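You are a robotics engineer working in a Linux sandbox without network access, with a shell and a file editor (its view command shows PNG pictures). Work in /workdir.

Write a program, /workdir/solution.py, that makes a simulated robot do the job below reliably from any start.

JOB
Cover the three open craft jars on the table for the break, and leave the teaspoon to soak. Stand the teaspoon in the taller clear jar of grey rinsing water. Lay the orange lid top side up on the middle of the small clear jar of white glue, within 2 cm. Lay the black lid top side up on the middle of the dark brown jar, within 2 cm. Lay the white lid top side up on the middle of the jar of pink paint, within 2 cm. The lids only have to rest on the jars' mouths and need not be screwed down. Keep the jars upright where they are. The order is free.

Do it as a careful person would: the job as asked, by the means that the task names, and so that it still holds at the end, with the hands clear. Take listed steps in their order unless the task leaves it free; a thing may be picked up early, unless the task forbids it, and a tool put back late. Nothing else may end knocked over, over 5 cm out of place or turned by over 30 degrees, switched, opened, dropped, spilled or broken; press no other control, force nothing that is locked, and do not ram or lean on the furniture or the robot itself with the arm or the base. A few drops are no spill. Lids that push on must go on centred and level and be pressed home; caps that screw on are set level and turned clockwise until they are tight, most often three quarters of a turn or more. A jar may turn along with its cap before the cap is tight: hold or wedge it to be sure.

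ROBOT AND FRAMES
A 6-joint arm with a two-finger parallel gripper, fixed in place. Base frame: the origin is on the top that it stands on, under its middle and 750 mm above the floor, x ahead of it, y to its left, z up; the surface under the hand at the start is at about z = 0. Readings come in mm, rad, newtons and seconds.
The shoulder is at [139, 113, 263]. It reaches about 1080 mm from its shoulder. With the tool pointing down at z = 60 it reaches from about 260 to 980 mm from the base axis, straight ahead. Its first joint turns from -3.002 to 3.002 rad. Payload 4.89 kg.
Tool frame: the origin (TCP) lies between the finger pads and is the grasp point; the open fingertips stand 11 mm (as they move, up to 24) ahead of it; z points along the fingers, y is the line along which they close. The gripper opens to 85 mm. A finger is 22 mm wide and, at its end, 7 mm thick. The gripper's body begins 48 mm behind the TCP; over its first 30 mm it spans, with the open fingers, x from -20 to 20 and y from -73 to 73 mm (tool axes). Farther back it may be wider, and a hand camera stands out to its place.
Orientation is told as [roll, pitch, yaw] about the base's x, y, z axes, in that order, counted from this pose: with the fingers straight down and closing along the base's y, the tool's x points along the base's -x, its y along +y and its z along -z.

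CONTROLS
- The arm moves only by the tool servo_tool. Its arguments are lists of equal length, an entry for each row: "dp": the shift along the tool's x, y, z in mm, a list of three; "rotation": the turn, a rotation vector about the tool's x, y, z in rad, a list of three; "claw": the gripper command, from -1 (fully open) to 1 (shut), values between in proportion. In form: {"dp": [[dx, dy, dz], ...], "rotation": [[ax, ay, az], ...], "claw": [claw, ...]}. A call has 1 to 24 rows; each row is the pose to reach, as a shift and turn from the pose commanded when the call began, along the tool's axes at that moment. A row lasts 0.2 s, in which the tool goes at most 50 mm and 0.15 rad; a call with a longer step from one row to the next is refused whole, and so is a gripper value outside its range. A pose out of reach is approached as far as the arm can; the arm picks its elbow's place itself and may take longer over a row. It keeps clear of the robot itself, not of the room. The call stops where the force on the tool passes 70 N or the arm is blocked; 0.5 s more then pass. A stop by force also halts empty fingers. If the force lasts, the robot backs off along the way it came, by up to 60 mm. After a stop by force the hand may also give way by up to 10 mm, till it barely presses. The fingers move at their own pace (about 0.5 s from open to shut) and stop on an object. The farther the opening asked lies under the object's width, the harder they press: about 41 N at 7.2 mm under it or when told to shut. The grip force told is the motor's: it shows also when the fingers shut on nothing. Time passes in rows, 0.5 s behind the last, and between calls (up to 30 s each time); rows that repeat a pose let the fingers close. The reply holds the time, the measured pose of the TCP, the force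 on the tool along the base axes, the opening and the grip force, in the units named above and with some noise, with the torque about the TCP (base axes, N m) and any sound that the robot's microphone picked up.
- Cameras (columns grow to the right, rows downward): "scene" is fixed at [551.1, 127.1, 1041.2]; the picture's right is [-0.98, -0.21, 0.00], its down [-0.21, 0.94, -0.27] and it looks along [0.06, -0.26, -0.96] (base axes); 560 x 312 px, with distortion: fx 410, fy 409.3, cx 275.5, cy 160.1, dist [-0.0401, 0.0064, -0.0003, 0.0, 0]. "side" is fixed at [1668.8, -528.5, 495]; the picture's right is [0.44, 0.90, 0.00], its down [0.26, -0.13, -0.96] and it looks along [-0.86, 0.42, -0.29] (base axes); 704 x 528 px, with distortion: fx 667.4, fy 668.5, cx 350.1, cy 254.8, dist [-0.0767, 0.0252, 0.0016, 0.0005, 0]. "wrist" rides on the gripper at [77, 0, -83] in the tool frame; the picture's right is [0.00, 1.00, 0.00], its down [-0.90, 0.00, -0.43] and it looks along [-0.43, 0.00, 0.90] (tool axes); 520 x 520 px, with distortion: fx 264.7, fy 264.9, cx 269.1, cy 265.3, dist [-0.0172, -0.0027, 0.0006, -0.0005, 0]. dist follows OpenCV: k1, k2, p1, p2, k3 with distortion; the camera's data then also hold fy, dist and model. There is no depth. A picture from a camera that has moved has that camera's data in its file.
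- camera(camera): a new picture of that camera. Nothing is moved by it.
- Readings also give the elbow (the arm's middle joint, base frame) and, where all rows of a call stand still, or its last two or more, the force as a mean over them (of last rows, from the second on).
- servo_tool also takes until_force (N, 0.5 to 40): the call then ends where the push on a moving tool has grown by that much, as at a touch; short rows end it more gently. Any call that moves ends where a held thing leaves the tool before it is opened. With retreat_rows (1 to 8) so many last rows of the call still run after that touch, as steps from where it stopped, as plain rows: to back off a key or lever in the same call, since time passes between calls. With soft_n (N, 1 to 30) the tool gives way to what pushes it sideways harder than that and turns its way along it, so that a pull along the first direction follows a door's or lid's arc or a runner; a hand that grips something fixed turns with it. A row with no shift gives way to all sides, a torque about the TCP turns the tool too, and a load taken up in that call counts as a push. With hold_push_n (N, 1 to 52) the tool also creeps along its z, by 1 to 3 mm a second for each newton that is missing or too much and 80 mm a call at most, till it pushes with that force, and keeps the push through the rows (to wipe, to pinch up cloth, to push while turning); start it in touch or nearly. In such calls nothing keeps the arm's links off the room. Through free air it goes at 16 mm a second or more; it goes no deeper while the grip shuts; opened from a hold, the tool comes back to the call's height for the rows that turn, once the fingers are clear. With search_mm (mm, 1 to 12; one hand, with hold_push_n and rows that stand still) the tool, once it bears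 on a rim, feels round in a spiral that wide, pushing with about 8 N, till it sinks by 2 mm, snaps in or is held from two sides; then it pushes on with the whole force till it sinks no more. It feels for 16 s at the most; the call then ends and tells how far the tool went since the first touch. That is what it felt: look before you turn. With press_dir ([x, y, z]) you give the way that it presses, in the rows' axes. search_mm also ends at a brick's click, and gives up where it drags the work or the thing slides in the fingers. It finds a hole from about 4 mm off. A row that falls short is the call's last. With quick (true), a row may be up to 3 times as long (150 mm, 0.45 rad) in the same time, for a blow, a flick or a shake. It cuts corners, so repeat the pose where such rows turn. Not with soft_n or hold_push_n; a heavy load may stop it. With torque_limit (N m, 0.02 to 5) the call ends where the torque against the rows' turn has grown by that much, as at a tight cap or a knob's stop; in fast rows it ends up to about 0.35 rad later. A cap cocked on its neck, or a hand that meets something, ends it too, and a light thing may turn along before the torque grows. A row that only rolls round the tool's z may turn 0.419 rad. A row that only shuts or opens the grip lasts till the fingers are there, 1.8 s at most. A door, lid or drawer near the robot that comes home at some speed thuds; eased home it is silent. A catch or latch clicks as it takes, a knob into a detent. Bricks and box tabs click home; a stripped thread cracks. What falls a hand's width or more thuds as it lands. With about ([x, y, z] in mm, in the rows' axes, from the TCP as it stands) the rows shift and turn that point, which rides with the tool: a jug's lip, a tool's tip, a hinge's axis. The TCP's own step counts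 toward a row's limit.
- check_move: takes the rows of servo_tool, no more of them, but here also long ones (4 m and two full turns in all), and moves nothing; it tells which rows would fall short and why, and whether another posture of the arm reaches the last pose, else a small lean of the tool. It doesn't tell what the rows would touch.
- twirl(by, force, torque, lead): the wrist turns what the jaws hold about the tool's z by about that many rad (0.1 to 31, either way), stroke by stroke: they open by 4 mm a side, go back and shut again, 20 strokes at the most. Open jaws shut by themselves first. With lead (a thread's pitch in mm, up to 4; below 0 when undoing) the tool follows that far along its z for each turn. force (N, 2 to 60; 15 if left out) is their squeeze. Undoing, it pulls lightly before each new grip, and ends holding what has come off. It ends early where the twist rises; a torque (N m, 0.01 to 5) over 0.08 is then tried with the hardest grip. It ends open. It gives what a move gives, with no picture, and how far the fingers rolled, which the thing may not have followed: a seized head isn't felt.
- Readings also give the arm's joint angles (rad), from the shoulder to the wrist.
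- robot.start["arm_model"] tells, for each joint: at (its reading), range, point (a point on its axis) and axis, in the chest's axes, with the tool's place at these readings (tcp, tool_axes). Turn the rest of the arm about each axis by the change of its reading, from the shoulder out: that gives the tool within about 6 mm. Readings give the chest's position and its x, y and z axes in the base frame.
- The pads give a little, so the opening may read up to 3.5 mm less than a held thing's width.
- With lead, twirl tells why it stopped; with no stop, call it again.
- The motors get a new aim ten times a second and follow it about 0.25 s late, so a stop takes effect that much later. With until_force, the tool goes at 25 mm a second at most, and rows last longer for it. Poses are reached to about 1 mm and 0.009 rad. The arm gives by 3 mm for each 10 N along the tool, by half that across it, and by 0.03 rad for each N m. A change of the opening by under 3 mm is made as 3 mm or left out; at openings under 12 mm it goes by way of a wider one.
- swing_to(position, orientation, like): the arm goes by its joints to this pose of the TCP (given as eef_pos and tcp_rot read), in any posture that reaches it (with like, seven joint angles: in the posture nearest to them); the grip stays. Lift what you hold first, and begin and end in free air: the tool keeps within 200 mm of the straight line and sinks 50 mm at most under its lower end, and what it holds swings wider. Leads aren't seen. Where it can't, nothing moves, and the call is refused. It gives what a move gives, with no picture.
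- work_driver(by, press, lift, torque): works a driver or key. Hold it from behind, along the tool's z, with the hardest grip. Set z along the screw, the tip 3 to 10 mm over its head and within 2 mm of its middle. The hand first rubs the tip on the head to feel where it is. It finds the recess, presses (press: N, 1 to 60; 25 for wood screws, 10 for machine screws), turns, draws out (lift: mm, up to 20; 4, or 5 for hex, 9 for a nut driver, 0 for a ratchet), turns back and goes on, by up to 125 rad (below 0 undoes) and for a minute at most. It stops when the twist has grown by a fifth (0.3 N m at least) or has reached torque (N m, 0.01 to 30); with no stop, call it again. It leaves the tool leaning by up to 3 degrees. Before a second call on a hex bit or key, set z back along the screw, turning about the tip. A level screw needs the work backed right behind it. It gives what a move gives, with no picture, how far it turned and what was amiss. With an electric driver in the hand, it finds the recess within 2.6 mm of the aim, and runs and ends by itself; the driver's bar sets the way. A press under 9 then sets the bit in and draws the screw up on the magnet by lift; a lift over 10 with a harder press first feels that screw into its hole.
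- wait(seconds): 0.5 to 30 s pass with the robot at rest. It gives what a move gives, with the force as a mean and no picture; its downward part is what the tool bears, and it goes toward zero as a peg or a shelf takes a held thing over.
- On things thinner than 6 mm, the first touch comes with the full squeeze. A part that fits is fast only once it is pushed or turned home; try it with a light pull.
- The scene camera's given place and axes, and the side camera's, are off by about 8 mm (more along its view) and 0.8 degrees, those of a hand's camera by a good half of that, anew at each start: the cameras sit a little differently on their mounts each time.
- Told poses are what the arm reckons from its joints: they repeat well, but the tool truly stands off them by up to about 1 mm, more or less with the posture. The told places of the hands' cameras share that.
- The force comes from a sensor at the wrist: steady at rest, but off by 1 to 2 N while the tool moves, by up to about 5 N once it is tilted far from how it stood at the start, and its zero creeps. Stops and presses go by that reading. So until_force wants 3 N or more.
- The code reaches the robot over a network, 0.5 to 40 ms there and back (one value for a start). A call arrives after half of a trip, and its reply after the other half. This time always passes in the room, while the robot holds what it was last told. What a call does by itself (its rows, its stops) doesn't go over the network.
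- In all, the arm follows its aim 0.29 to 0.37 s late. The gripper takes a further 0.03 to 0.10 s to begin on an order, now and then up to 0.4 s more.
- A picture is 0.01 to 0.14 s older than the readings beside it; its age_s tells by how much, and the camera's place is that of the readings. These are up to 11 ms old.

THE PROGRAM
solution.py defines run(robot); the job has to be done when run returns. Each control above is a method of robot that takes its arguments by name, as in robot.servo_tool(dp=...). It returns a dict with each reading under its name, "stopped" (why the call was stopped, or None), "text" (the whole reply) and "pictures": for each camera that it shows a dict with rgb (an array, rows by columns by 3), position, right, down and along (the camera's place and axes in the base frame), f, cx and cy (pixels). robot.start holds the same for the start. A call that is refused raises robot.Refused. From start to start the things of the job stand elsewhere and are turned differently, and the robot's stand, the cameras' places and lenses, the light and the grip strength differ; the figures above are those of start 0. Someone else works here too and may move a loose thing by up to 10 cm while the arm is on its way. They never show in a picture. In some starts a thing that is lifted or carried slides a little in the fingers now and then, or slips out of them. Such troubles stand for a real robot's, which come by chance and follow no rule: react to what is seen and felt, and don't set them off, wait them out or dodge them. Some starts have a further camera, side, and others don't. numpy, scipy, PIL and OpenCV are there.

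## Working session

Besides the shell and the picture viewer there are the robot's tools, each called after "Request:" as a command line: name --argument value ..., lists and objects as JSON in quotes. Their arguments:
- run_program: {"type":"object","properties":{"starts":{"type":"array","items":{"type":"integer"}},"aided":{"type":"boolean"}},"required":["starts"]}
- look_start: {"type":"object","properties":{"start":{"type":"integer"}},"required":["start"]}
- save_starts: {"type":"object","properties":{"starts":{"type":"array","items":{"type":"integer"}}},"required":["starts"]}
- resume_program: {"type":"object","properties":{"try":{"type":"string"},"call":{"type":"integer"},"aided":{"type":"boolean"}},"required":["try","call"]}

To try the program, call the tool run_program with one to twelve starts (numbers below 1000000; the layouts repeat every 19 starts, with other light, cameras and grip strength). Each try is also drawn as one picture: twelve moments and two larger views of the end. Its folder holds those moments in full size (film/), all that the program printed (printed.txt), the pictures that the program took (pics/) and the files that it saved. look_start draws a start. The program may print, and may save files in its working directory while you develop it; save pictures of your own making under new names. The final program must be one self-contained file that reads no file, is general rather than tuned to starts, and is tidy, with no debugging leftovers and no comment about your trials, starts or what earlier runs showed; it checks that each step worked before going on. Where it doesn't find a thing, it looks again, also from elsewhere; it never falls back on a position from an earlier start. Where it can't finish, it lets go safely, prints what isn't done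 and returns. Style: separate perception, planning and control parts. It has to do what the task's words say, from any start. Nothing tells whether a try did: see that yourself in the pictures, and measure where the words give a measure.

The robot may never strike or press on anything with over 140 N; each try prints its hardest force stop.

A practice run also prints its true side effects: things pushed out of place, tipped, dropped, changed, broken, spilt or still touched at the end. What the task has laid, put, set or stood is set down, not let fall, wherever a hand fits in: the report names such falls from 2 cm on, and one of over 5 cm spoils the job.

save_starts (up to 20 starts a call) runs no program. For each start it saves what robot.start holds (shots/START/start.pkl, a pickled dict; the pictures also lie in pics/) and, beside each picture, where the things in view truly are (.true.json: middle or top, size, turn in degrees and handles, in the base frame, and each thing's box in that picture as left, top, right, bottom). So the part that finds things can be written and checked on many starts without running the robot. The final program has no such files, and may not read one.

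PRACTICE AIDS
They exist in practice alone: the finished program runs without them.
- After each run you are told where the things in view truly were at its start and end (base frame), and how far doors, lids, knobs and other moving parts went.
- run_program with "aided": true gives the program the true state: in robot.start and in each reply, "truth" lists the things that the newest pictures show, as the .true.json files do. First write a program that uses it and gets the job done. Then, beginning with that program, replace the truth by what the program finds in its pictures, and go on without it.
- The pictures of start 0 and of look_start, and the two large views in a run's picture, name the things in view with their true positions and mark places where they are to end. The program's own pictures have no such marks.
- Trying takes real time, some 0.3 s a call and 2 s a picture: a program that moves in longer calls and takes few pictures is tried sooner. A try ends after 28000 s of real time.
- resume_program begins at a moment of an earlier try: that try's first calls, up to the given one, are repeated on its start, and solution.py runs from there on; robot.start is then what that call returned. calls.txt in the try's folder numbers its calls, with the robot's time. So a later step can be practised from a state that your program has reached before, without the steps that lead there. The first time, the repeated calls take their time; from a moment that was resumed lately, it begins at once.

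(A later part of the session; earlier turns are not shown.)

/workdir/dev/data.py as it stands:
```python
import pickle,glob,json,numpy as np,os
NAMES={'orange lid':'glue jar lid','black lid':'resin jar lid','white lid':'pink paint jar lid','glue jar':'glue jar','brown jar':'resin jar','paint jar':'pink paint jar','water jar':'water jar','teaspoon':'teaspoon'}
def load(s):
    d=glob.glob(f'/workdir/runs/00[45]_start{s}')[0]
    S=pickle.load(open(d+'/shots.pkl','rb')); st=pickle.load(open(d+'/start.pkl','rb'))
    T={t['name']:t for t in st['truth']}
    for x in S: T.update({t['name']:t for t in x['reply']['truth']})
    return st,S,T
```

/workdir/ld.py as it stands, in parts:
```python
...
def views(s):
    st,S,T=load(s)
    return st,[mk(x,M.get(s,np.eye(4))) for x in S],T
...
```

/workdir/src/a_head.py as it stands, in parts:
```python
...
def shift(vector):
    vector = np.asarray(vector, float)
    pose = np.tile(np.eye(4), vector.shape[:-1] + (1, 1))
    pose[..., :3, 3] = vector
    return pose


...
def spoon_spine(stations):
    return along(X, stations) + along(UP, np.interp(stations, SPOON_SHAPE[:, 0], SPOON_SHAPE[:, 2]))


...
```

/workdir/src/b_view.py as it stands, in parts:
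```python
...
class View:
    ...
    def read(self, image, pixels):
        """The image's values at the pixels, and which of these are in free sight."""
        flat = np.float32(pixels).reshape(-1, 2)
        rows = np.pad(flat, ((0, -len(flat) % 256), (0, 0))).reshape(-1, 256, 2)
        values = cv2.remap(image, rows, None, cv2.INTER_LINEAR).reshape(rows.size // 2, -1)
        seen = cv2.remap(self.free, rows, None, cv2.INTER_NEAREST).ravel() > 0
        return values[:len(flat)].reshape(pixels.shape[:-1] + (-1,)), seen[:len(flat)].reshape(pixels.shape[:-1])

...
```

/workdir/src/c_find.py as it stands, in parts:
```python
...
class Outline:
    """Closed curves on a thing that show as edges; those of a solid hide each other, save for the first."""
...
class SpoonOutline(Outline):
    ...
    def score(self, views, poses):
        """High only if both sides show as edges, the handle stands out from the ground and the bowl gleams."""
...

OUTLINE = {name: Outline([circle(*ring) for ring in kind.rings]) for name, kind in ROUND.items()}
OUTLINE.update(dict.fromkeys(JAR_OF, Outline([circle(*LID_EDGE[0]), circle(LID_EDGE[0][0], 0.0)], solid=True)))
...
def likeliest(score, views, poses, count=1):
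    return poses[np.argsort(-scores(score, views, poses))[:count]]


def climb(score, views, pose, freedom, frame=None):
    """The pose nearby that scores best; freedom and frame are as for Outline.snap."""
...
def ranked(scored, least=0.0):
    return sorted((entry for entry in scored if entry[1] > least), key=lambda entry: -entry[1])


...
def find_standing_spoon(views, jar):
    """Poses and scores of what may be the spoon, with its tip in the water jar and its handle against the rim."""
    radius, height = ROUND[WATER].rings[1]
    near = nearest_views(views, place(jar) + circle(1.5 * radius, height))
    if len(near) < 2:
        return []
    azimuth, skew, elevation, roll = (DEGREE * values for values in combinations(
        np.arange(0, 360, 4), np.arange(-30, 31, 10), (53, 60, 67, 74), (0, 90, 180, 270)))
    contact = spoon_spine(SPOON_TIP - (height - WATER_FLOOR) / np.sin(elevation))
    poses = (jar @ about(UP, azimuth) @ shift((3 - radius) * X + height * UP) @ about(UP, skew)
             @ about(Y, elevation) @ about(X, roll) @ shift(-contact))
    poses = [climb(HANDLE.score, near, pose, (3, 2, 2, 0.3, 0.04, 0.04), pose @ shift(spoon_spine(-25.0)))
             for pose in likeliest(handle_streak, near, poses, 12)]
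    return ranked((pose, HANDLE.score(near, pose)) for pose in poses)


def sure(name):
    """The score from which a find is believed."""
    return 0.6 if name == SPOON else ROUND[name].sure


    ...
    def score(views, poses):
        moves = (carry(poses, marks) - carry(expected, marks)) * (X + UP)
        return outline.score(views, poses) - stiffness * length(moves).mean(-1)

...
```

```bash
cd /workdir && cat src/d_plan.py
```

```text
# ----------------------------------------------------------------------------
# Planning
# ----------------------------------------------------------------------------

class Trouble(Exception):
    """A step did not work out."""


class Arm:
    """Kinematics of the arm with its elbow up and its hand hanging down."""

    def __init__(self, start):
        model = start["arm_model"]
        point, axis = np.array(model["point"]), np.array(model["axis"])
        side = axis[1]
        self.origin = np.array(start["chest position"]) + point[0]
        self.upper, self.fore = (length(link - side * (link @ side)) for link in (point[3] - point[1], point[4] - point[3]))
        self.offset = (point[5] - point[0]) @ side
        self.wrist = abs((point[6] - point[5]) @ axis[5])
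        self.hand = (np.array(model["tcp"]) - point[5]) @ axis[6]
        self.limits = np.array(model["range"])[[0, 1, 3, 4, 5, 6]] + [0.06, -0.06]
        self.limits[2] = 0.25, 2.72             # neither stretched out nor folded onto itself
        self.limits[4] = 0.45, np.pi - 0.45     # clear of the wrist's singular postures

    @staticmethod
    def plane(azimuth):
        return heading(about(UP, azimuth), X), heading(about(UP, azimuth), Y)

    def joints(self, tools):
        """The joint angles for the tool poses, and whether they are within reach."""
        x, z = heading(tools, X), heading(tools, UP)
        wrist = place(tools) - self.hand * z - self.origin
        span = np.maximum(length(wrist * FLAT), self.offset)
        azimuth = np.arctan2(wrist[..., 1], wrist[..., 0]) - np.arcsin(self.offset / span)
        ahead, side = self.plane(azimuth)
        swing = np.arccos(np.clip(dot(z, side), -1, 1))
        pitch = np.arctan2(-dot(z, ahead), -z[..., 2])
        link = np.cos(pitch)[..., None] * ahead - along(UP, np.sin(pitch))
        out, up = dot(wrist - self.wrist * link, ahead), (wrist - self.wrist * link)[..., 2]
        elbow = np.arccos(np.clip((out ** 2 + up ** 2 - self.upper ** 2 - self.fore ** 2) / (2 * self.upper * self.fore), -1, 1))
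        shoulder = np.arctan2(out, up) - np.arctan2(self.fore * np.sin(elbow), self.upper + self.fore * np.cos(elbow))
        roll = np.arctan2(dot(x, np.cross(link, z)), -dot(x, link))
        joints = np.stack([azimuth, shoulder, elbow, shoulder + elbow - pitch, swing, roll], -1)
        return joints, np.all((joints > self.limits[:, 0]) & (joints < self.limits[:, 1]), -1) & (out > 0)

    def chain(self, joints):
        """The tool poses for the joint angles, and the middles of the elbow's and the wrist's housings."""
        def lean(angle):
            return np.sin(angle) * ahead + np.cos(angle) * UP

        ahead, side = self.plane(joints[..., 0])
        shoulder, elbow, bend, swing, roll = (joints[..., index, None] for index in range(1, 6))
        pitch = shoulder + elbow - bend
        link = lean(pitch + np.pi / 2)
        z = np.cos(swing) * side - np.sin(swing) * lean(pitch)
        x = np.sin(roll) * np.cross(link, z) - np.cos(roll) * link
        top = self.origin + self.upper * lean(shoulder)
        first = top + self.fore * lean(shoulder + elbow)
        second = first + self.offset * side
        third = second + self.wrist * link
        tools = shift(third + self.hand * z)
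        tools[..., :3, :3] = np.stack([x, np.cross(z, x), z], -1)
        return tools, np.stack([top + self.offset * side, first, second, third], -2)


def hand_spheres(opening):
    """Spheres (x, y, z, radius) in the tool's frame that stand in for the gripper and its camera."""
    half, tip = opening / 2, fingertip(opening)
    finger = np.array([(x, half + 3.5, tip - 4, 5) for x in (-7, 0, 7)] + [(x, half + 4, tip - 16, 8) for x in (-5, 5)]
                      + [(0, half + 8, tip - 32, 14), (0, half + 8, tip - 52, 20), (0, 50, -72, 24)])
    body = [(0, 0, -75, 30), (0, 0, -120, 42), (0, 0, -160, 44), (0, 0, -200, 46),
            (85, 0, -102, 28), (55, 0, -125, 18), (-45, 0, -103, 25)]
    return np.vstack([finger, finger * (1, -1, 1, 1), body])


def thing_spheres(name):
    """Spheres that stand in for a lid or the spoon, in its own frame."""
    if name == SPOON:
        stations = np.array([-64, -45, -25, -5, 15, 38, 56])
        return np.column_stack([spoon_spine(stations), np.where(stations > 20, 15, 6)])
    centres = np.vstack([circle(LID_RADIUS - 7, LID_HEIGHT / 2, 12), circle(10.0, LID_HEIGHT / 2, 4)])
    return np.column_stack([centres, np.full(len(centres), 8)])


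def cylinder_distance(points, foot, radius, height):
    out, up = length((points - foot) * FLAT) - radius, points[..., 2] - foot[2] - height
    return np.hypot(np.maximum(out, 0), np.maximum(up, 0)) + np.minimum(np.maximum(out, up), 0)


class World:
    """Where the things were last seen, and what the hand holds."""

    def __init__(self):
        self.things = {}
        self.clutter = None
        self.held = self.in_hand = None

    def load(self):
        """Spheres for the held thing, in the tool's frame."""
        if self.held is None:
            return np.zeros((0, 4))
        spheres = thing_spheres(self.held)
        return np.column_stack([carry(self.in_hand, spheres[:, :3]), spheres[:, 3]])

    def footprints(self):
        """Middles and radii of the places that the known things take on the table."""
        for name, pose in self.things.items():
            if name == SPOON:
                yield from ((centre, 30.0) for centre in carry(pose, thing_spheres(name)[:, :3]))
            else:
                yield place(pose), ROUND[name].radius + 20

    def distance(self, points, without=()):
        """How far the points are from all that stands on the table."""
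        gaps = [plate_distance(points), length((points - POST) * FLAT) - POST_RADIUS]
        if self.clutter:
            gaps.append(self.clutter.distance(points))
        for name, pose in self.things.items():
            if name == self.held or name in without:
                continue
            if name == SPOON:
                spheres = thing_spheres(name)
                gaps.append((length(points[..., None, :] - carry(pose, spheres[:, :3])) - spheres[:, 3]).min(-1))
            else:
                radius, height = ROUND[name][:2]
                gaps.append(cylinder_distance(points, place(pose), radius, height + radius * np.sin(slope(pose))))
        return np.min(gaps, axis=0)


class Planner:
    """Ranks poses and routes by the room they leave and by how easily the arm reaches them."""
    HOVER = 105.0       # the height at which the TCP comes and goes over the table

    def __init__(self, arm, world):
        self.arm, self.world = arm, world

    def clearance(self, tools, opening, without=(), loaded=False):
        """The least gap between the robot and its surroundings, or minus infinity where it does not reach."""
        joints, reached = self.arm.joints(tools)
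        spheres = np.vstack([hand_spheres(opening)] + [self.world.load()] * loaded)
        centres = np.concatenate([carry(tools, spheres[:, :3]), self.arm.chain(joints)[1]], -2)
        radii = np.r_[spheres[:, 3], 66, 60, 55, 55]
        gaps = np.minimum(self.world.distance(centres, without), np.where(radii > 15, centres[..., 2], np.inf))
        return np.where(reached, (gaps - radii).min(-1), -np.inf)

    def cost(self, tools, opening, without=(), loaded=False):
        """The cost of each sequence of tool poses; infinite where one of them is out of reach or touches something."""
        gap = self.clearance(tools, opening, without, loaded).min(-1)
        elbow = self.arm.joints(tools)[0][..., 2]
        strain = (np.maximum(0.6 - elbow, 0) + np.maximum(elbow - 2.55, 0)).max(-1)
        return np.where(gap > 2, (np.clip(22 - gap, 0, 22) / 8) ** 2 + 4 * strain, np.inf)

    def travel(self, start, goals):
        return 0.25 * np.abs(self.arm.joints(goals)[0] - self.arm.joints(start)[0]).sum(-1)

    def approach(self, tools, height=None):
        """Each tool pose at the end of a sequence that comes straight down to it."""
        rise = np.maximum((height or self.HOVER) - tools[..., 2, 3], 30)
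        return raised(tools[..., None, :, :], rise[..., None] * (1, 0.5, 0))

    @staticmethod
    def cheapest(options, costs):
        order = np.argsort(costs)[:12]
        return options[order[np.isfinite(costs[order])]]

    # Routes

    def sweep(self, start, goal, fractions, hump):
        """Poses on the way round the base from start to goal, arching upwards by hump."""
        first, last = self.arm.joints(np.array([start, goal]))[0]
        tools = self.arm.chain(first + along(last - first, fractions))[0]
        ends = place(np.array([start, goal])) - self.arm.origin
        polar = np.column_stack([np.arctan2(ends[:, 1], ends[:, 0]), length(ends * FLAT), ends[:, 2]])
        azimuth, radius, height = (polar[0] + along(polar[1] - polar[0], fractions)).T
        height = height + hump * (1 - (2 * fractions - 1) ** 4)
        return moved_to(tools, self.arm.origin + self.arm.plane(azimuth)[0] * radius[:, None] + along(UP, height))

    def route(self, start, goal, opening):
        """The rows of the lowest route that leaves enough room."""
        fractions, humps = np.linspace(0, 1, 61), np.array([0, 15, 30, 50, 80, 120, 170])
        paths = np.array([self.sweep(start, goal, fractions, hump) for hump in humps])
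        gaps = self.clearance(paths, opening, loaded=True)
        wanted = np.minimum(20, np.minimum(gaps[0, 0] + 60 * fractions, gaps[0, -1] + 60 * (1 - fractions)).clip(0))
        lack = (wanted - gaps)[:, 2:-2].max(-1).clip(0)
        best = lack.argmin()
        if lack[best] > 15:
            raise Trouble("no free route")
        steps = inverse(paths[best, :-1]) @ paths[best, 1:]
        rows = np.r_[0, np.cumsum(np.maximum(length(place(steps)) / 42, length(rotation(steps)) / 0.125) + 1e-6)]
        return self.sweep(start, goal, np.interp(eased(rows[-1]), rows, fractions), humps[best])

    # Viewpoints

    def survey(self, aim, swing=0.0):
        """Tool poses whose pictures overlap to cover the table in the direction of aim."""
        frame = shift(self.arm.origin * FLAT) @ about(UP, np.arctan2(*(aim - self.arm.origin)[1::-1]) + swing)
        stations = ((340, -160, 135), (260, -200, 20), (520, -200, 50), (780, -200, 50), (760, 0, 0), (780, 200, -50),
                    (520, 200, -50), (520, 0, 0), (260, 0, 0), (260, 200, -20), (340, 160, -135))
        for ahead, left, yaw in stations:
            tools = shift(np.array([ahead, left, 280]) + along(X, np.arange(0, 130, 20))) @ about(UP, yaw * DEGREE)
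            tools = frame @ tools @ DOWN @ shift(-LENS * X)
            yield from tools[self.clearance(tools, WIDE, loaded=True) > 3][:1]

    def stereo(self, target, height, like, opening):
        """Pairs of tool poses that put the lens at this height, to either side of the target."""
        yaw, pitch, rise = combinations(np.arange(-180, 180, 15) * DEGREE, np.arange(-36, 37, 12) * DEGREE, (0, 40, 80))
        axes = (about(UP, np.arctan2(-like[1, 0], -like[0, 0]) + yaw) @ about(Y, pitch) @ DOWN)[:, None]
        gazes = carry(axes[:, 0], np.array([(-0.1, -0.33, 1), (-0.1, 0.33, 1)]))
        lenses = target + gazes * ((height + rise - target[2])[:, None] / gazes[..., 2])[..., None]
        pairs = shift(lenses) @ axes @ shift(-LENS)
        costs = self.cost(pairs, opening, loaded=True) + self.travel(like, pairs).mean(-1) + 3 * np.abs(pitch) + rise / 40
        return self.cheapest(pairs, costs)

    # Lids

    def lid_grasps(self, lid, pitch):
        """For each pitch, tool poses all round the lid that take its sides between the fingertips."""
        tip = along(UP, 2 + PAD_HALF_WIDTH * np.abs(np.sin(pitch))) - along(X, 13 * np.sin(pitch))
        grasp = shift(tip) @ about(Y, pitch) @ DOWN @ shift(-fingertip(2 * LID_RADIUS) * UP)
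        return lid @ about(UP, np.arange(0, 360, 10) * DEGREE) @ grasp[:, None]

    def lid_pick(self, name, start):
        """Approaches to a lid with a grasp that also serves to lay it on its jar."""
        jar, pitch = JAR_OF[name], np.arange(-40, 41, 10) * DEGREE
        picks = self.approach(self.lid_grasps(self.world.things[name], pitch))
        costs = self.cost(picks, WIDE, (name,)) + self.travel(start, picks[..., 0, :, :])
        if jar in self.world.things:
            seats = self.approach(self.lid_grasps(raised(self.world.things[jar], SEAT_HEIGHT), pitch))
            costs += self.cost(seats, LID_RELEASE, (name, jar)).min(-1, keepdims=True)
        return self.cheapest(picks.reshape(-1, 3, 4, 4), (costs + 3 * np.abs(pitch)[:, None]).ravel())

    def lid_placement(self, seat, start, without):
        """Approaches that bring the held lid level onto this seat."""
        lid = start @ self.world.in_hand
        level = turn(np.cross(heading(lid, UP), UP) / np.sinc(slope(lid) / np.pi)) @ start
        tools = about(UP, np.arange(0, 360, 10) * DEGREE) @ level
        tools = self.approach(shift(seat - place(tools @ self.world.in_hand)) @ tools)
        return self.cheapest(tools, self.cost(tools, LID_RELEASE, without) + 2 * self.travel(start, tools[:, 0]))

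    # The spoon

    @staticmethod
    def spoon_grasps(station, lean, roll, yaw):
        """Tool poses in the spoon's frame that pinch its handle, with the fingertips just clear of the table.

        With yaw zero the camera is over the bowl, and a positive lean points the fingers towards it.
        """
        axes = about(X, roll) @ about(Y, -lean) @ about(UP, yaw + np.pi) @ DOWN
        tips = np.array([(x, y, 0) for x in (-PAD_HALF_WIDTH, PAD_HALF_WIDTH) for y in (-1, 1)])
        tips = tips * (1, SPOON_OPENING / 2 + PAD_THICKNESS, 1)
        spine = spoon_spine(station + 0 * lean)
        depth = np.minimum((spine[..., 2] - 1.5 + carry(axes, tips)[..., 2].min(-1)) / -axes[..., 2, 2], 8)
        corner = np.clip(13 * np.sin(lean) * np.cos(yaw), -6, 6)
        depth = depth + np.abs(corner * np.tan(lean))
        return shift(spine) @ axes @ shift(along(UP, depth - fingertip(8.0)) + along(X, corner))

    def standing_poses(self):
        """Spoon poses with the bowl's tip on the floor of the water jar and the handle leaning clear of its rim."""
        azimuth, elevation = combinations(np.arange(0, 360, 15) * DEGREE, np.array([62, 68, 75]) * DEGREE)
        beyond = 0.4 * (ROUND[WATER].height - WATER_FLOOR) / np.tan(elevation)
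        return (raised(self.world.things[WATER], WATER_FLOOR) @ about(UP, azimuth) @ shift(along(X, beyond))
                @ about(Y, elevation) @ shift(-spoon_spine(SPOON_TIP)))

    def spoon_placement(self, in_hand, start=None):
        """Approaches that stand the spoon in the water jar when it is held like this, and their costs."""
        tools = self.standing_poses() @ inverse(in_hand)
        tools = raised(tools[:, None], np.array([ROUND[WATER].height + 15, 45, 0]))
        costs = 0.3 * self.cost(tools, SPOON_OPENING, (SPOON,)) + self.cost(tools, SPOON_OPENING, (SPOON, WATER))
        costs += 2 * slope(tools[:, 0] @ DOWN) ** 2
        return tools, costs if start is None else costs + self.travel(start, tools[:, 0])

    def standing_grasps(self):
        """Grasps far enough up the handle to stand the spoon in the jar, and what that costs with each."""
        lean = np.array([15, 22, 30, 38]) * DEGREE
        grasps = self.spoon_grasps(-32.0, lean, 0 * lean, 0 * lean)
        return grasps, np.array([self.spoon_placement(inverse(grasp))[1].min() for grasp in grasps]) + lean

    def spoon_pick(self, start):
        """Approaches to the spoon from which it can go straight into the jar."""
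        grasps, costs = self.standing_grasps()
        picks = self.approach(self.world.things[SPOON] @ grasps)
        return self.cheapest(picks, costs + self.cost(picks, SPOON_OPENING, (SPOON,)) + self.travel(start, picks[:, 0]))

    def spoon_fetch(self, start):
        """Approaches to the spoon that only serve to move it to a handier place."""
        station, lean, roll, yaw = combinations([-20, -5, 8], np.arange(-40, 41, 10) * DEGREE,
                                                np.arange(-20, 21, 5) * DEGREE, [0, np.pi])
        picks = self.approach(self.world.things[SPOON] @ self.spoon_grasps(station, lean, roll, yaw))
        costs = np.abs(lean) + 5 * np.abs(roll) + np.abs(station) / 30 + 1.5 * yaw / np.pi
        return self.cheapest(picks, costs + self.cost(picks, SPOON_OPENING, (SPOON,)) + self.travel(start, picks[:, 0]))

    # Setting things aside

    def free_poses(self, name, near, count=250):
        """Level poses on bare cloth for a lid or the spoon, the nearest and roomiest first."""
        clutter = self.world.clutter
        spots = clutter.grid.points()[::4, ::4][clutter.room[::4, ::4] > 40]
        poses = (shift(spots)[:, None] @ about(UP, np.arange(0, 360, 30) * DEGREE)).reshape(-1, 4, 4)
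        spheres = thing_spheres(name)
        centres = carry(poses, spheres[:, :3])
        room = (np.minimum(clutter.room_at(centres), self.world.distance(centres, (name,))) - spheres[:, 3]).min(-1)
        radius = length((place(poses) - self.arm.origin) * FLAT)
        costs = length(place(poses) - near) / 200 + np.clip(45 - room, 0, 45) / 10 + (np.abs(radius - 580) - 180).clip(0) / 30
        order = np.argsort(costs)[:count]
        return poses[order], costs[order]

    def set_aside(self, start, opening):
        """Approaches that lay the held thing on the table, where it is easy to take again."""
        name = self.world.held
        poses, costs = self.free_poses(name, place(start) * FLAT)
        tools = self.approach(poses @ inverse(self.world.in_hand))
        costs = costs + self.cost(tools, opening) + self.travel(start, tools[:, 0])
        if name == SPOON and WATER in self.world.things:
            grasps, later = self.standing_grasps()
            later = self.cost(self.approach(poses[:, None] @ grasps), SPOON_OPENING) + later
            costs += np.minimum(later.min(-1), 100)
        return self.cheapest(tools, costs)


def eased(rows):
    """Distances, in rows at full pace, at which to set the rows of a move that starts and ends gently."""
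    count = int(np.ceil(rows)) + 2
    paces = np.minimum(1, np.minimum(np.arange(1, count + 1), np.arange(count, 0, -1)) / 3)
    return rows * np.cumsum(paces) / paces.sum()
```

```bash
cd /workdir && cat src/e_control.py; cat src/z_dev.py
```

```text
# ----------------------------------------------------------------------------
# Control: the hand
# ----------------------------------------------------------------------------

class Hand:
    """Moves the tool and the gripper, and keeps the newest readings."""
    MOST_ROWS = 24

    def __init__(self, robot):
        self.robot, self.reading = robot, robot.start
        self.commanded = self.tool
        self.asked = self.opening

    @property
    def tool(self):
        roll, pitch, yaw = self.reading["tcp_rot"]
        return shift(self.reading["eef_pos"]) @ about(UP, yaw) @ about(Y, pitch) @ about(X, roll) @ DOWN

    @property
    def opening(self):
        return self.reading["grip_width"]

    @property
    def holding(self):
        return self.opening > self.asked + 2 and self.reading["grasp_force"] > 5

    def rows(self, poses):
        steps = inverse(self.commanded) @ poses
        turns = rotation(steps)
        for before, now in zip(turns, turns[1:]):
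            if length(now - before) > np.pi:    # keep turning the same way past half a turn
                now -= 2 * np.pi * unit(now)
        return {"dp": place(steps).tolist(), "rotation": turns.tolist(),
                "claw": [float(np.clip(1 - 2 * self.asked / WIDE, -1, 1))] * len(poses)}

    def reaches(self, poses):
        reply = self.robot.check_move(**self.rows(poses))
        if reply.get("would fall short"): LOG('check_move', len(poses), reply['text'][:300])  #DEV
        return not reply.get("would fall short")

    def follow(self, poses, **options):
        """Go through the poses, a row each.  Returns why the robot stopped early, if it did."""
        for part in np.array_split(poses, -(-len(poses) // self.MOST_ROWS)):
            self.reading = self.robot.servo_tool(**self.rows(part), **options)
            astray = length(place(self.tool) - place(part[-1])) > 3
            if self.reading["stopped"] or astray:
                if 'by as much as was asked' not in str(self.reading['stopped']): LOG('follow', self.reading['stopped'], place(self.tool) - place(part[-1]))  #DEV
                self.commanded = self.tool
                return self.reading["stopped"] or "the arm fell short"
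            self.commanded = between(part[-1], self.tool, 0.3)
        return None

    def straight(self, goal, pace=25.0, **options):
        step = inverse(self.commanded) @ goal
        rows = max(length(place(step)) / pace, length(rotation(step)) / 0.1, 1e-3)
        return self.follow(between(self.commanded, goal, eased(rows) / rows), **options)

    def feel(self, goal, force=4.0, pace=4.0):
        """Go slowly towards the goal, and stop at a touch.  Returns why it stopped early, if it did."""
        rows = int(length(place(goal) - place(self.commanded)) / pace) + 1
        return self.follow(between(self.commanded, goal, np.arange(1, rows + 1) / rows), until_force=force)

    def wrench(self, pose):
        """Force and torque about the TCP, in N and N mm, while the tool is told to stand at this pose."""
        self.follow(np.array([pose] * 3))
        return np.array([self.reading["wrist_force"], np.multiply(self.reading["wrist_torque"], 1000)])

    def grip(self, opening):
        self.asked = opening
        self.reading = self.robot.servo_tool(**self.rows(np.array([self.commanded] * 2)))

    def picture(self):
        return self.robot.camera(camera="wrist")["pictures"]["wrist"]


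# ----------------------------------------------------------------------------
# Control: the job
# ----------------------------------------------------------------------------

class Job:
    ATTEMPTS = 6
    CLOSE, FAR = 215.0, 340.0       # heights of the lens for a close look and for a look around

    def __init__(self, robot):
        self.hand, self.world = Hand(robot), World()
        self.planner = Planner(Arm(robot.start), self.world)
        self.mount = np.eye(4)
        scene = robot.start["pictures"]["scene"]
        position, direction = np.array(scene["position"]), np.array(scene["along"])
        self.aim = position - direction * position[2] / direction[2]

    # Moving

    def check(self, stopped=None):
        """Raise if the held thing is gone or a move was cut short."""
        world = self.world
        if world.held and not self.hand.holding:
            name, world.held = world.held, None
            pose = self.hand.tool @ world.in_hand
            world.things[name] = shift(place(pose) * FLAT)
            raise Trouble(f"the {name} slipped out of the fingers")
        if stopped:
            raise Trouble(stopped)

    def go(self, goal):
        self.check(self.hand.follow(self.planner.route(self.hand.commanded, goal, self.hand.opening)))

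    def go_to_first(self, options, purpose):
        """Go to the start of the first sequence of poses that the robot can follow, and return that sequence."""
        for poses in options:
            try:
                route = self.planner.route(self.hand.commanded, poses[0], self.hand.opening)
            except Trouble:
                continue
            if self.hand.reaches(np.concatenate([route[::len(route) // 12 + 1], poses])):
                self.check(self.hand.follow(route))
                return poses
            LOG('cannot reach', purpose)  #DEV
        raise Trouble(f"no way to {purpose}")

    def rise(self):
        """Lift the hand straight out from among the things."""
        tool = self.hand.commanded
        if tool[2, 3] < Planner.HOVER - 5:
            self.check(self.hand.straight(raised(tool, Planner.HOVER - tool[2, 3])))

    # Looking

    def look(self):
        world = self.world
        load = None
        if world.held in JAR_OF:
            load = carry(world.in_hand, OUTLINE[world.held].points * 1.06)
        return View(self.hand.picture(), self.hand.tool, self.hand.opening, self.mount, load)

    def look_at(self, target, height, like=None):
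        """Two views of a place, from either side."""
        like = self.hand.commanded if like is None else like
        pairs = self.planner.stereo(target, height, like, self.hand.opening)
        nearer_first = np.argsort(length(place(pairs) - place(self.hand.tool)), -1)
        pair = self.go_to_first(np.take_along_axis(pairs, nearer_first[..., None, None], 1), "look closely")
        views = [self.look()]
        self.go(pair[1])
        views.append(self.look())
        self.world.clutter.carve(views)
        return views

    def survey(self, swing=0.0):
        views = []
        for tool in self.planner.survey(self.aim, swing):
            if self.hand.reaches(tool[None]):
                self.go(tool)
                views.append(self.look())
        return views, Grid([place(view.camera) for view in views] or self.aim, 250, 1.5)

    def take_stock(self):
        """Look over the whole table, calibrate the camera on it and note where everything stands."""
        self.hand.grip(WIDE)
        views, grid = self.survey()
        mount = calibrate(views)
        if mount is None:
            raise Trouble("too little of the table is in view")
        self.mount = mount
        for name in [*ROUND, SPOON]:
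            for pose, score in self.candidates(views, name, grid)[:1]:
                self.world.things[name] = pose
                NOTE('survey', name, pose, score)  #DEV
        self.world.clutter = Clutter(views, self.world.footprints())

    def candidates(self, views, name, grid):
        """Poses and scores of what may be the named thing, leaving out the places of its look-alikes."""
        others = [place(pose) for other, pose in self.world.things.items()
                  if other not in (name, SPOON, self.world.held) and name not in JAR_OF]
        return [(pose, score) for pose, score in find(views, name, grid)
                if score > 0.8 * sure(name) and all(length((place(pose) - other) * FLAT) > 30 for other in others)]

    def guesses(self, name):
        """Places where a thing may be: where it was last, then whatever ever wider looks turn up."""
        if name in self.world.things:
            last = place(self.world.things[name])
            yield last
            found = self.candidates(self.look_at(last, self.FAR), name, Grid(last, 300, 1.5))
            yield from (place(pose) for pose, _ in found[:2])
        for swing in (0.0, 0.5, -0.5):
            views, grid = self.survey(swing)
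            yield from (place(pose) for pose, _ in self.candidates(views, name, grid)[:3])

    def locate(self, name, like=None):
        """Measure a thing's pose from close by, and return the views that show it."""
        top = 10.0 if name == SPOON else ROUND[name].height
        for guess in self.guesses(name):
            for _ in range(3):
                views = self.look_at(guess + top * UP, self.CLOSE + 0.6 * guess[2] + max(top - JAR_HEIGHT, 0), like)
                found = ranked(self.candidates(views, name, Grid(guess, 170, 1.5)), sure(name))
                LOG('found', name, [(place(p), round(float(s), 2)) for p, s in found[:3]])  #DEV
                if not found:
                    break
                self.world.things[name] = pose = found[0][0]
                NOTE('close', name, pose, found[0][1])  #DEV
                centred, guess = length((place(pose) - guess) * FLAT) < 25, place(pose)
                if centred:
                    return views
        raise Trouble(f"the {name} is nowhere to be seen")

    def confirm(self, name, view):
        """Check in one more view that a thing is still where it was measured."""
        pose, outline = self.world.things[name], OUTLINE[name]
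        now = outline.snap([view], pose, SLIDING_AND_TURNING if name == SPOON else SLIDING, swell=0.5)
        NOTE('confirm', name, now, outline.support([view], now))  #DEV
        if outline.support([view], now) < 0.75 * sure(name):
            raise Trouble(f"the {name} has been moved")

    def measure_load(self, views):
        world = self.world
        before = world.in_hand  #DEV
        world.in_hand, score = held_pose(views, world.held, world.in_hand)
        LOG('in hand change', place(world.in_hand) - place(before), rotation(world.in_hand @ inverse(before)) / DEGREE)  #DEV
        NOTE('held', world.held, self.hand.tool @ world.in_hand, score)  #DEV

    # Taking and leaving

    def pick(self, name, options, opening, squeeze, widths):
        hand, world = self.hand, self.world
        hand.grip(opening)
        grasp = self.go_to_first(options, f"grasp the {name}")[-1]
        self.check(hand.straight(raised(grasp, 45)))
        self.confirm(name, self.look())
        if hand.feel(grasp, force=6.0) and hand.tool[2, 3] > grasp[2, 3] + 2.5:
            raise Trouble(f"the fingers met something above the {name}")
        hand.grip(squeeze)
        LOG('grip', name, hand.opening, hand.reading['grasp_force'], place(hand.tool) - place(grasp), hand.reading['wrist_force'])  #DEV
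        if not (hand.holding and widths[0] < hand.opening < widths[1]):
            hand.grip(opening)
            raise Trouble(f"the fingers missed the {name}")
        in_hand = inverse(hand.tool) @ world.things[name]
        world.held, world.in_hand = name, shift(-Y * in_hand[1, 3]) @ in_hand
        self.rise()

    def release(self, opening):
        world = self.world
        world.things[world.held], world.held = self.hand.tool @ world.in_hand, None
        self.hand.grip(opening)

    def set_aside(self):
        """Lay the held thing on a free part of the table."""
        hand = self.hand
        opening = SPOON_OPENING if self.world.held == SPOON else WIDE
        down = self.go_to_first(self.planner.set_aside(hand.commanded, opening), "set it down")[-1]
        self.check(hand.straight(raised(down, 25)))
        hand.feel(raised(down, -6))
        self.check()
        self.release(opening)
        self.rise()

    # The lids

    def is_covering(self, name):
        lid, jar = self.world.things[name], self.world.things.get(JAR_OF[name])
        return (jar is not None and length((place(lid) - place(jar)) * FLAT) < 10
                and abs(lid[2, 3] - SEAT_HEIGHT) < 4 and slope(lid) < 6 * DEGREE)

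    def lay_lid(self, name):
        """Lower the held lid onto its jar.  Returns whether it sank over the rim."""
        hand, world, jar = self.hand, self.world, JAR_OF[name]

        def placements():
            return self.planner.lid_placement(place(world.things[jar]) + SEAT_HEIGHT * UP, hand.commanded, (jar,))

        planned = placements() if jar in world.things else []
        self.measure_load(self.locate(jar, like=planned[0, 0] if len(planned) else None))
        seated = self.go_to_first(placements(), f"reach the {jar}")[-1]
        self.check(hand.straight(raised(seated, 14)))
        self.measure_load([self.look()])
        seated = shift(place(world.things[jar]) + SEAT_HEIGHT * UP - place(seated @ world.in_hand)) @ seated
        free = hand.wrench(raised(seated, 11))
        for _ in range(6):
            touched = hand.feel(raised(seated, -4), pace=2.5)
            self.check()
            LOG('SEAT', name, bool(touched), place(hand.tool) - place(seated))  #DEV
            if not touched:
                break
            if hand.tool[2, 3] < seated[2, 3] + 2.5:
                return True
            force, torque = hand.wrench(raised(hand.commanded, -1)) - free
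            LOG('   wrench', force, torque, np.cross(UP, torque) / max(force[2], 0.1))  #DEV
            if force[2] > 1:
                seated = shift(1.2 * unit(np.cross(UP, torque))) @ seated
                hand.straight(raised(hand.commanded, 3))
                hand.straight(moved_to(seated, place(seated) * FLAT + hand.commanded[2, 3] * UP))
        self.rise()
        return False

    def cover(self, name):
        """One go at laying a lid on its jar; returns whether the jar is then seen to be covered."""
        if self.world.held is None:
            self.locate(name)
            if self.is_covering(name):
                return True
            self.pick(name, self.planner.lid_pick(name, self.hand.commanded), WIDE, 52.0, (58, 68))
        if not any(self.lay_lid(name) for _ in range(3)):
            raise Trouble(f"the {name} does not settle on its jar")
        self.release(LID_RELEASE)
        self.rise()
        self.locate(name)
        return self.is_covering(name)

    # The spoon

    def soak(self, name):
        hand, world, planner = self.hand, self.world, self.planner
        self.locate(SPOON)
        picks = planner.spoon_pick(hand.commanded)
        if not len(picks):
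            self.pick(SPOON, planner.spoon_fetch(hand.commanded), SPOON_OPENING, 0.0, (2, 13))
            self.set_aside()
            return False
        self.pick(SPOON, picks, SPOON_OPENING, 0.0, (2, 13))
        self.measure_load(self.locate(WATER))
        standing = self.go_to_first(planner.cheapest(*planner.spoon_placement(world.in_hand, hand.commanded)), "reach the water jar")[-1]
        view = self.look()
        self.confirm(WATER, view)
        self.measure_load([view])
        self.check(hand.straight(raised(standing, 60)))
        touched = hand.feel(raised(standing, -14), force=3.0)
        self.check()
        LOG('STAND', bool(touched), place(hand.tool) - place(standing))  #DEV
        self.look()  #DEV
        self.release(SPOON_OPENING)
        hand.straight(raised(hand.commanded @ shift(-40 * UP), 40))
        del world.things[SPOON]
        self.look_at(place(world.things[WATER]) + 60 * UP, 290)
        return True

    def finish(self, step, name):
        for _ in range(self.ATTEMPTS):
            try:
                if step(name):
                    return True
            except Trouble as trouble:
                print(f"{name}: {trouble}")
                self.look()  #DEV
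                if self.world.held:
                    self.rise()
                    self.set_aside()
                self.rise()
        return False

    def do(self):
        self.take_stock()
        for name in JAR_OF:
            LOG('RESULT', name, self.finish(self.cover, name))  #DEV
        LOG('RESULT', SPOON, self.finish(self.soak, SPOON))  #DEV


def run(robot):
    robot = SPY(robot)  #DEV
    Job(robot).do()

import pickle, time, traceback
np.set_printoptions(precision=1, suppress=True, linewidth=250)
TRUE = {'orange lid':'glue jar lid','black lid':'resin jar lid','white lid':'pink paint jar lid','glue jar':'glue jar','brown jar':'resin jar','paint jar':'pink paint jar','water jar':'water jar','teaspoon':'teaspoon'}
STATE = dict(t=0, n=0, truth={}, shots=[], last=None, lines=[], job=None, calls=0)
def LOG(*a):
    import io; f=io.StringIO(); print(f"[{STATE['t']:.0f}s c{STATE['calls']} p{STATE['n']-1}]", *a, file=f); STATE['lines'].append(f.getvalue())
def NOTE(tag, name, pose, score):
    t = STATE['truth'].get(TRUE[name]); mid = place(pose @ shift(UP * (7 if name == SPOON else ROUND[name].height / 2)))
    LOG(tag, name, mid, f'slope {slope(pose)/DEGREE:.1f} score {score:.2f}', *(() if t is None else ('ERR', mid - t['centre'], 'tilt', t.get('tilt'))))
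class SPY:
    def __init__(s, robot): s.robot = robot; s.start = robot.start; s.Refused = robot.Refused; STATE['last'] = robot.start
    def __getattr__(s, k):
        def call(**kw):
            r = getattr(s.robot, k)(**kw); STATE['calls'] += 1
            if 'eef_pos' in r: STATE['t'] = r['t']; STATE['last'] = r
            if r.get('sound') or 'sound' in r['text']: LOG('SOUND', r['text'][-200:])
            for t in r.get('truth') or []:
                o = STATE['truth'].get(t['name']); STATE['truth'][t['name']] = t; j = STATE['job']
                if o and t['name'] in TRUE.values() and np.abs(np.subtract(o['centre'], t['centre'])).max() > 3 and t['name'] != TRUE.get(j.world.held): LOG('TRUTH moved', t['name'], o['centre'], t)
            if k == 'camera':
                STATE['n'] += 1; j = STATE['job']; p = dict(r['pictures']['wrist']); p['rgb'] = cv2.imencode('.png', p['rgb'])[1]
                STATE['shots'].append(dict(pic=p, tool=j.hand.tool, opening=j.hand.opening, held=j.world.held, in_hand=j.world.in_hand, things=dict(j.world.things), truth=dict(STATE['truth']), t=STATE['t']))
            return r
        return call
_init = Job.__init__
def _new(s, robot): STATE['job'] = s; _init(s, robot)
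Job.__init__ = _new
_print = print
def print(*a, **k):
    if 'file' in k: return _print(*a, **k)
    LOG('PRINT', *a); _print(*a, **k)
_run = run
def run(robot):
    t = time.process_time()
    try: _run(robot)
    except Exception: LOG('CRASH', traceback.format_exc()); _print(traceback.format_exc()[-700:])
    LOG('END cpu', round(time.process_time() - t))
    open('log.txt', 'w').write(''.join(STATE['lines']))
    pickle.dump(dict(shots=STATE['shots'], mount=STATE['job'].mount, start={k: v for k, v in robot.start.items()}), open('dev.pkl', 'wb'))
```

```bash
cd /workdir && cat ld.py; cat t15.py; cat t16.py; cat lg.sh; ls runs; cat exp/drops.py
```

```text
import sys,pickle,time,glob,json; sys.path.insert(0,'/workdir/dev')
for _f in sorted(glob.glob('/workdir/src/[a-y]_*.py')): exec(compile(open(_f).read(),_f,'exec'))
np.set_printoptions(precision=2,suppress=True,linewidth=200)
from data import *; from show import sheet
def tool_of(r):
    T=shift(r['eef_pos']); T[:3,:3]=Rotation.from_euler('xyz',r['tcp_rot']).as_matrix(); return T@DOWN
try: M=pickle.load(open('/workdir/mounts2.pkl','rb'))
except Exception: M={}
def mk(x,m): 
    v=View(x['pic'],tool_of(x['last']),x['last']['grip_width'],m); v.tag=x['tag']; return v
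def views(s):
    st,S,T=load(s)
    return st,[mk(x,M.get(s,np.eye(4))) for x in S],T
def u8(im): return (np.clip(im[:,:,::-1],0,1)*255).astype(np.uint8).copy()
TRUE=NAMES
def devrun(d):
    D=pickle.load(open(f'/workdir/runs/{d}/dev.pkl','rb')); return D
def dview(D,i,mask=False):
    x=D['shots'][i]; p=dict(x['pic']); p['rgb']=cv2.imdecode(p['rgb'],1)
    load=carry(x['in_hand'],OUTLINE[x['held']].points*1.06) if mask and x['held'] in JAR_OF else None
    return View(p,x['tool'],x['opening'],D['mount'],load)
def zoom(v,items,centre,half=90,k=3,gamma=1):
    im=cv2.resize(u8(v.rgb**gamma),None,fx=k,fy=k,interpolation=cv2.INTER_CUBIC)
    for (o,p),col in zip(items,[(0,255,0),(0,0,255),(255,255,0)]):
        px,_=o.trace(v,p)
        for q in px: cv2.circle(im,tuple(np.int32(np.rint((q+.5)*k-.5)).tolist()),1,col,-1)
    im=np.pad(im,((half*k,)*2,(half*k,)*2,(0,0))); u,w=np.int32(np.clip(v.project(centre),0,519)*k)
    return im[w:w+2*half*k,u:u+2*half*k]
exec(open('ld.py').read())
from multiprocessing import Pool
import re
cv2.setNumThreads(1)
def survey(d):
    D=devrun(d); n=int(re.search(r'p(\d+)\] survey',open(f'runs/{d}/log.txt').read())[1])+1
    vs=[dview(D,i) for i in range(n)]; c=np.array(D['shots'][n-1]['truth']['teaspoon']['centre'],float); t0=time.time()
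    f=find_spoon(vs,Grid([place(v.camera) for v in vs],250,1.5)); e=lambda p: length(carry(p,7*UP[None])[0]-c)
    return f"{d[9:]}: {max([s for p,s in f if e(p)<5],default=0):.2f}/{max([s for p,s in f if e(p)>25],default=0):.2f} {time.time()-t0:.0f}s"
def jar(a):
    d,i=a; D=devrun(d); vs=[dview(D,i-1),dview(D,i)]; T=D['shots'][i]['truth']; c=np.array(T['teaspoon']['centre'],float); t0=time.time()
    f=find_standing_spoon(vs,D['shots'][i]['things'][WATER])
    return f"{d[:3]}_{d[9:]} p{i} z{c[2]:.0f}: "+(f"{f[0][1]:.2f} e{length(carry(f[0][0],7*UP[None])[0]-c):.0f}" if f else '-')+f" {time.time()-t0:.0f}s"
def held(a):
    d,i=a; D=devrun(d); x=D['shots'][i]; v=dview(D,i); t=x['truth']['teaspoon']; c=np.array(t['centre'],float); t0=time.time()
    j=i
    while D['shots'][j-1]['held']==SPOON: j-=1
    p,s=held_pose([v],SPOON,D['shots'][j]['in_hand']); w=x['tool']@p
    return f"{d[:3]}_{d[9:]} p{i}: {s:.2f} e{length(carry(w,7*UP[None])[0]-c):.0f} dt{slope(w)/DEGREE-t['tilt']:.0f}"
ds=[d[5:] for d in sorted(glob.glob('runs/00[89]*'))]
J=[(d,len(devrun(d)['shots'])-1) for d in ds if d!='009_start5']+[('009_start5',75)]
N=[]
for d in ds:
    for l in open(f'runs/{d}/log.txt'):
        m=re.match(r'\[\d+s c\d+ p(\d+)\] close water',l)
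        if m: N.append((d,int(m[1])))
Hs=[(d,i) for d in ds+['010_start0','010_start15'] for i,x in enumerate(devrun(d)['shots']) if x['held']==SPOON and x['truth']['teaspoon']['centre'][2]>75]
with Pool(2) as P:
    if 's' in sys.argv[1]: print(' | '.join(P.map(survey,ds)))
    if 'j' in sys.argv[1]: print(' | '.join(P.map(jar,J))); print('NEG',' | '.join(P.map(jar,N)))
    if 'h' in sys.argv[1]: print(' | '.join(P.map(held,Hs)))
exec(open('ld.py').read())
data=[]
for d,ii in (('009_start11',(68,69)),('010_start0',(19,20)),('010_start15',(43,44)),('009_start5',(70,71))):
  D=devrun(d)
  for i in ii:
    x=D['shots'][i]; v=dview(D,i); c=np.array(x['truth']['teaspoon']['centre'],float); j=i
    while D['shots'][j-1]['held']==SPOON: j-=1
    p,s=held_pose([v],SPOON,D['shots'][j]['in_hand']); data.append([as_seen_from_tool(v),p,carry(inverse(x['tool']),c[None])[0]])
K=np.array([-70,-48,-36,-24,-10,6,15,20,23,26,30,45,70.]); h0=np.array([1.5,3.5,5.3,7.5,10.3,12.6,12.6,11.3,10,9,8.5,8.5,8.5])
base=SPOON_SHAPE.copy()
def model(q):
    SPOON_SHAPE[:,2]=np.interp(base[:,0],K,h0+q[:13]); o=SpoonOutline(True); st=o.curves[:,0,0]; half=np.interp(st,base[:,0],base[:,1])
    depth=np.maximum((.77+q[13]*.1)*(half-3.2),1.0)
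    sec=along(Y,np.outer(half,(-1,-.7,0,.7,1,0)))-along(UP,np.outer(depth,(0,.7,1,.7,0,0))); sec[:,-1,2]=np.where(st<25,1.0,0)
    Outline.__init__(o,spoon_spine(st)[:,None]+sec); return o
def poses(q): 
    return [shift(w[:3])@p@shift(7*UP)@turn(w[3:]/50)@shift(-7*UP) for (v,p,c),w in zip(data,q[14:].reshape(-1,6))]
q=np.zeros(14+6*len(data))
for reach,wt in ((5,.1),(4,.3),(4,.6),(3,1),(3,2),(2,3),(2,3)):
    o=model(q); tg=[]
    for (v,_,c),p in zip(data,poses(q)):
        px,n=o.trace(v,p); g,w=nearest_edges(v,px,n,reach); tg.append((px+n*g[:,None],n,np.sqrt(w)))
    def res(q):
        o=model(q); r=[q[:14]*.7,np.diff(q[:13],2),[20*(h0[11]+q[11]-(.77+q[13]*.1)*11),20*(h0[5]+q[5]+1-13.9),10*q[0]]]
        for (v,_,c),p,(t,n,w) in zip(data,poses(q),tg):
            r+=[dot(o.project(v,p)[0]-t,n)*w,(carry(p,7*UP[None])[0]-c)*wt*(1,.2,1),[heading(p,Y)[1]*30]]
        return np.concatenate(r)
    q=optimize.least_squares(res,q,loss='soft_l1',max_nfev=8).x
print(dict(zip(K.tolist(),(h0+q[:13]).round(1).tolist())),.77+q[13]*.1); o=model(q)
for (v,_,c),p in zip(data,poses(q)): print(carry(p,7*UP[None])[0]-c,heading(p,X),round(float(o.score([v],p)),2))
#!/bin/bash
# lg.sh RUNPREFIX pattern
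for d in /workdir/runs/$1*; do echo "== $(basename $d)"; grep -E "$2" $d/log.txt | cut -c1-${3:-220}; done
002_start0
003_start15
004_start19
004_start20
004_start21
004_start22
004_start23
004_start24
004_start25
004_start26
004_start27
004_start28
004_start29
004_start30
005_start31
005_start32
005_start33
005_start34
005_start35
005_start36
005_start37
006_start0
007_start0
007_start2
007_start3
008_start0
008_start1
009_start11
009_start15
009_start3
009_start4
009_start5
009_start6
009_start7
009_start8
010_start0
010_start15
010_start5
010_start6
011_start5
012_start6

def _exp(self):
    hand, world, planner = self.hand, self.world, self.planner
    self.take_stock()
    rng = np.random.default_rng(int(abs(world.things[SPOON][0, 3]) * 10))
    def tr(n): return STATE['truth'][TRUE[n]]
    def drop(height, tilt):
        name = world.held
        down = planner.set_aside(hand.commanded, 40)[0, -1]
        for _ in range(20):
            goal = raised(down, height) @ turn(rng.normal(size=3) * tilt * np.array([1, 1, 0.3]))
            if planner.clearance(goal[None], 85, loaded=True)[0] > 5: break
        self.go(raised(down, 110)); self.check(hand.straight(goal)); self.look()
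        self.release(WIDE); hand.robot.wait(seconds=1.0); self.rise()
        LOG('DROP', name, height, 'hand tilt', slope(goal @ DOWN) / DEGREE, tr(name))
    for k in range(7):
        try:
            t = tr(SPOON)
            world.things[SPOON] = shift(np.array(t['centre']) * FLAT) @ about(UP, t['yaw'] * DEGREE)
            views = self.look_at(np.array(t['centre'], float), self.CLOSE); t = tr(SPOON)
            found = self.candidates(views, SPOON, Grid(np.array(t['centre'], float), 170, 1.5))
            LOG('DATA', SPOON, t['tilt'], t['centre'], t['handles'], t.get('foot_top_z'), [round(float(s), 2) for p, s in found[:2]])
            d = (np.array(t['centre']) - t['handles'][0]); 
            world.things[SPOON] = found[0][0] if found else shift(np.array(t['centre']) * FLAT) @ about(UP, t['yaw'] * DEGREE)
            self.confirm = lambda *a: None
            picks = planner.spoon_pick(hand.commanded)
            self.pick(SPOON, picks if len(picks) else planner.spoon_fetch(hand.commanded), SPOON_OPENING, 0.0, (1, 13))
            self.look()
            drop(rng.uniform(30, 150), 0.35)
        except Trouble as e:
            LOG('PRINT', e); world.held = None; hand.grip(WIDE); self.rise(); self.look()
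    for name in JAR_OF:
        for k in range(3):
            try:
                t = tr(name)
                views = self.look_at(np.array(t['centre'], float), self.CLOSE); t = tr(name)
                found = self.candidates(views, name, Grid(np.array(t['centre'], float), 170, 1.5))
                LOG('DATA', name, t['tilt'], t['centre'], [(round(float(s), 2), round(slope(p) / DEGREE)) for p, s in found[:2]])
                if k == 2 or t['tilt'] > 30: break
                world.things[name] = found[0][0] if found else shift(np.array(t['centre']) * FLAT)
                self.pick(name, planner.lid_pick(name, hand.commanded), WIDE, 52.0, (58, 68))
                drop(rng.uniform(60, 150), 0.5)
            except Trouble as e:
                LOG('PRINT', e); world.held = None; hand.grip(WIDE); self.rise(); self.look()
Job.do = _exp
```

View /workdir/start0/pics/000_side.png

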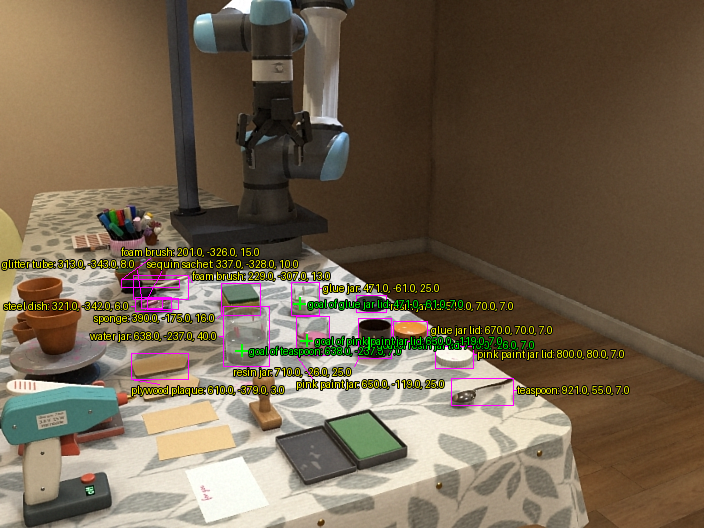

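```bash
cd /workdir && python3 - <<'E'
import re
s=open('src/c_find.py').read()
old=s[s.index("    poses = [climb(HANDLE.score, near, pose"):s.index("def sure(name)")]
new='''    poses = [climb(handle_score, near, pose, (3, 2, 2, 0.3, 0.04, 0.04), pose @ shift(spoon_spine(-25.0)))
             for pose in likeliest(handle_streak, near, poses, 12)]
    return ranked((pose, handle_score(near, pose)) for pose in poses)


'''
s=s.replace(old,new)
s=s.replace('''OUTLINE = {name: Outline(''','''def handle_score(views, poses):
    """How well the spoon's handle is seen in the worst of the views."""
    return np.min([HANDLE.score([view], poses) for view in views], axis=0)


OUTLINE = {name: Outline(''')
open('src/c_find.py','w').write(s)
E
python3 t15.py j
```

```text
008_0 p46 z59: 0.92 e3 0s | 008_1 p46 z59: 0.82 e1 0s | 009_11 p73 z69: 0.61 e3 0s | 009_15 p46 z63: 0.94 e5 0s | 009_3 p81 z59: 0.96 e3 0s | 009_4 p49 z61: 0.69 e2 0s | 009_6 p47 z66: 0.81 e5 0s | 009_7 p46 z59: 0.96 e2 0s | 009_8 p46 z59: 0.93 e4 0s | 009_5 p75 z62: - 0s
NEG 008_0 p42 z161: 0.41 e110 0s | 008_1 p42 z162: 0.42 e122 0s | 009_11 p69 z136: 0.15 e68 0s | 009_15 p42 z161: 0.19 e144 0s | 009_3 p77 z162: 0.53 e133 0s | 009_4 p45 z161: 0.29 e103 0s | 009_5 p71 z159: 0.41 e110 0s | 009_6 p43 z162: 0.39 e103 0s | 009_7 p42 z161: 0.42 e143 0s | 009_8 p42 z161: 0.44 e136 0s
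```

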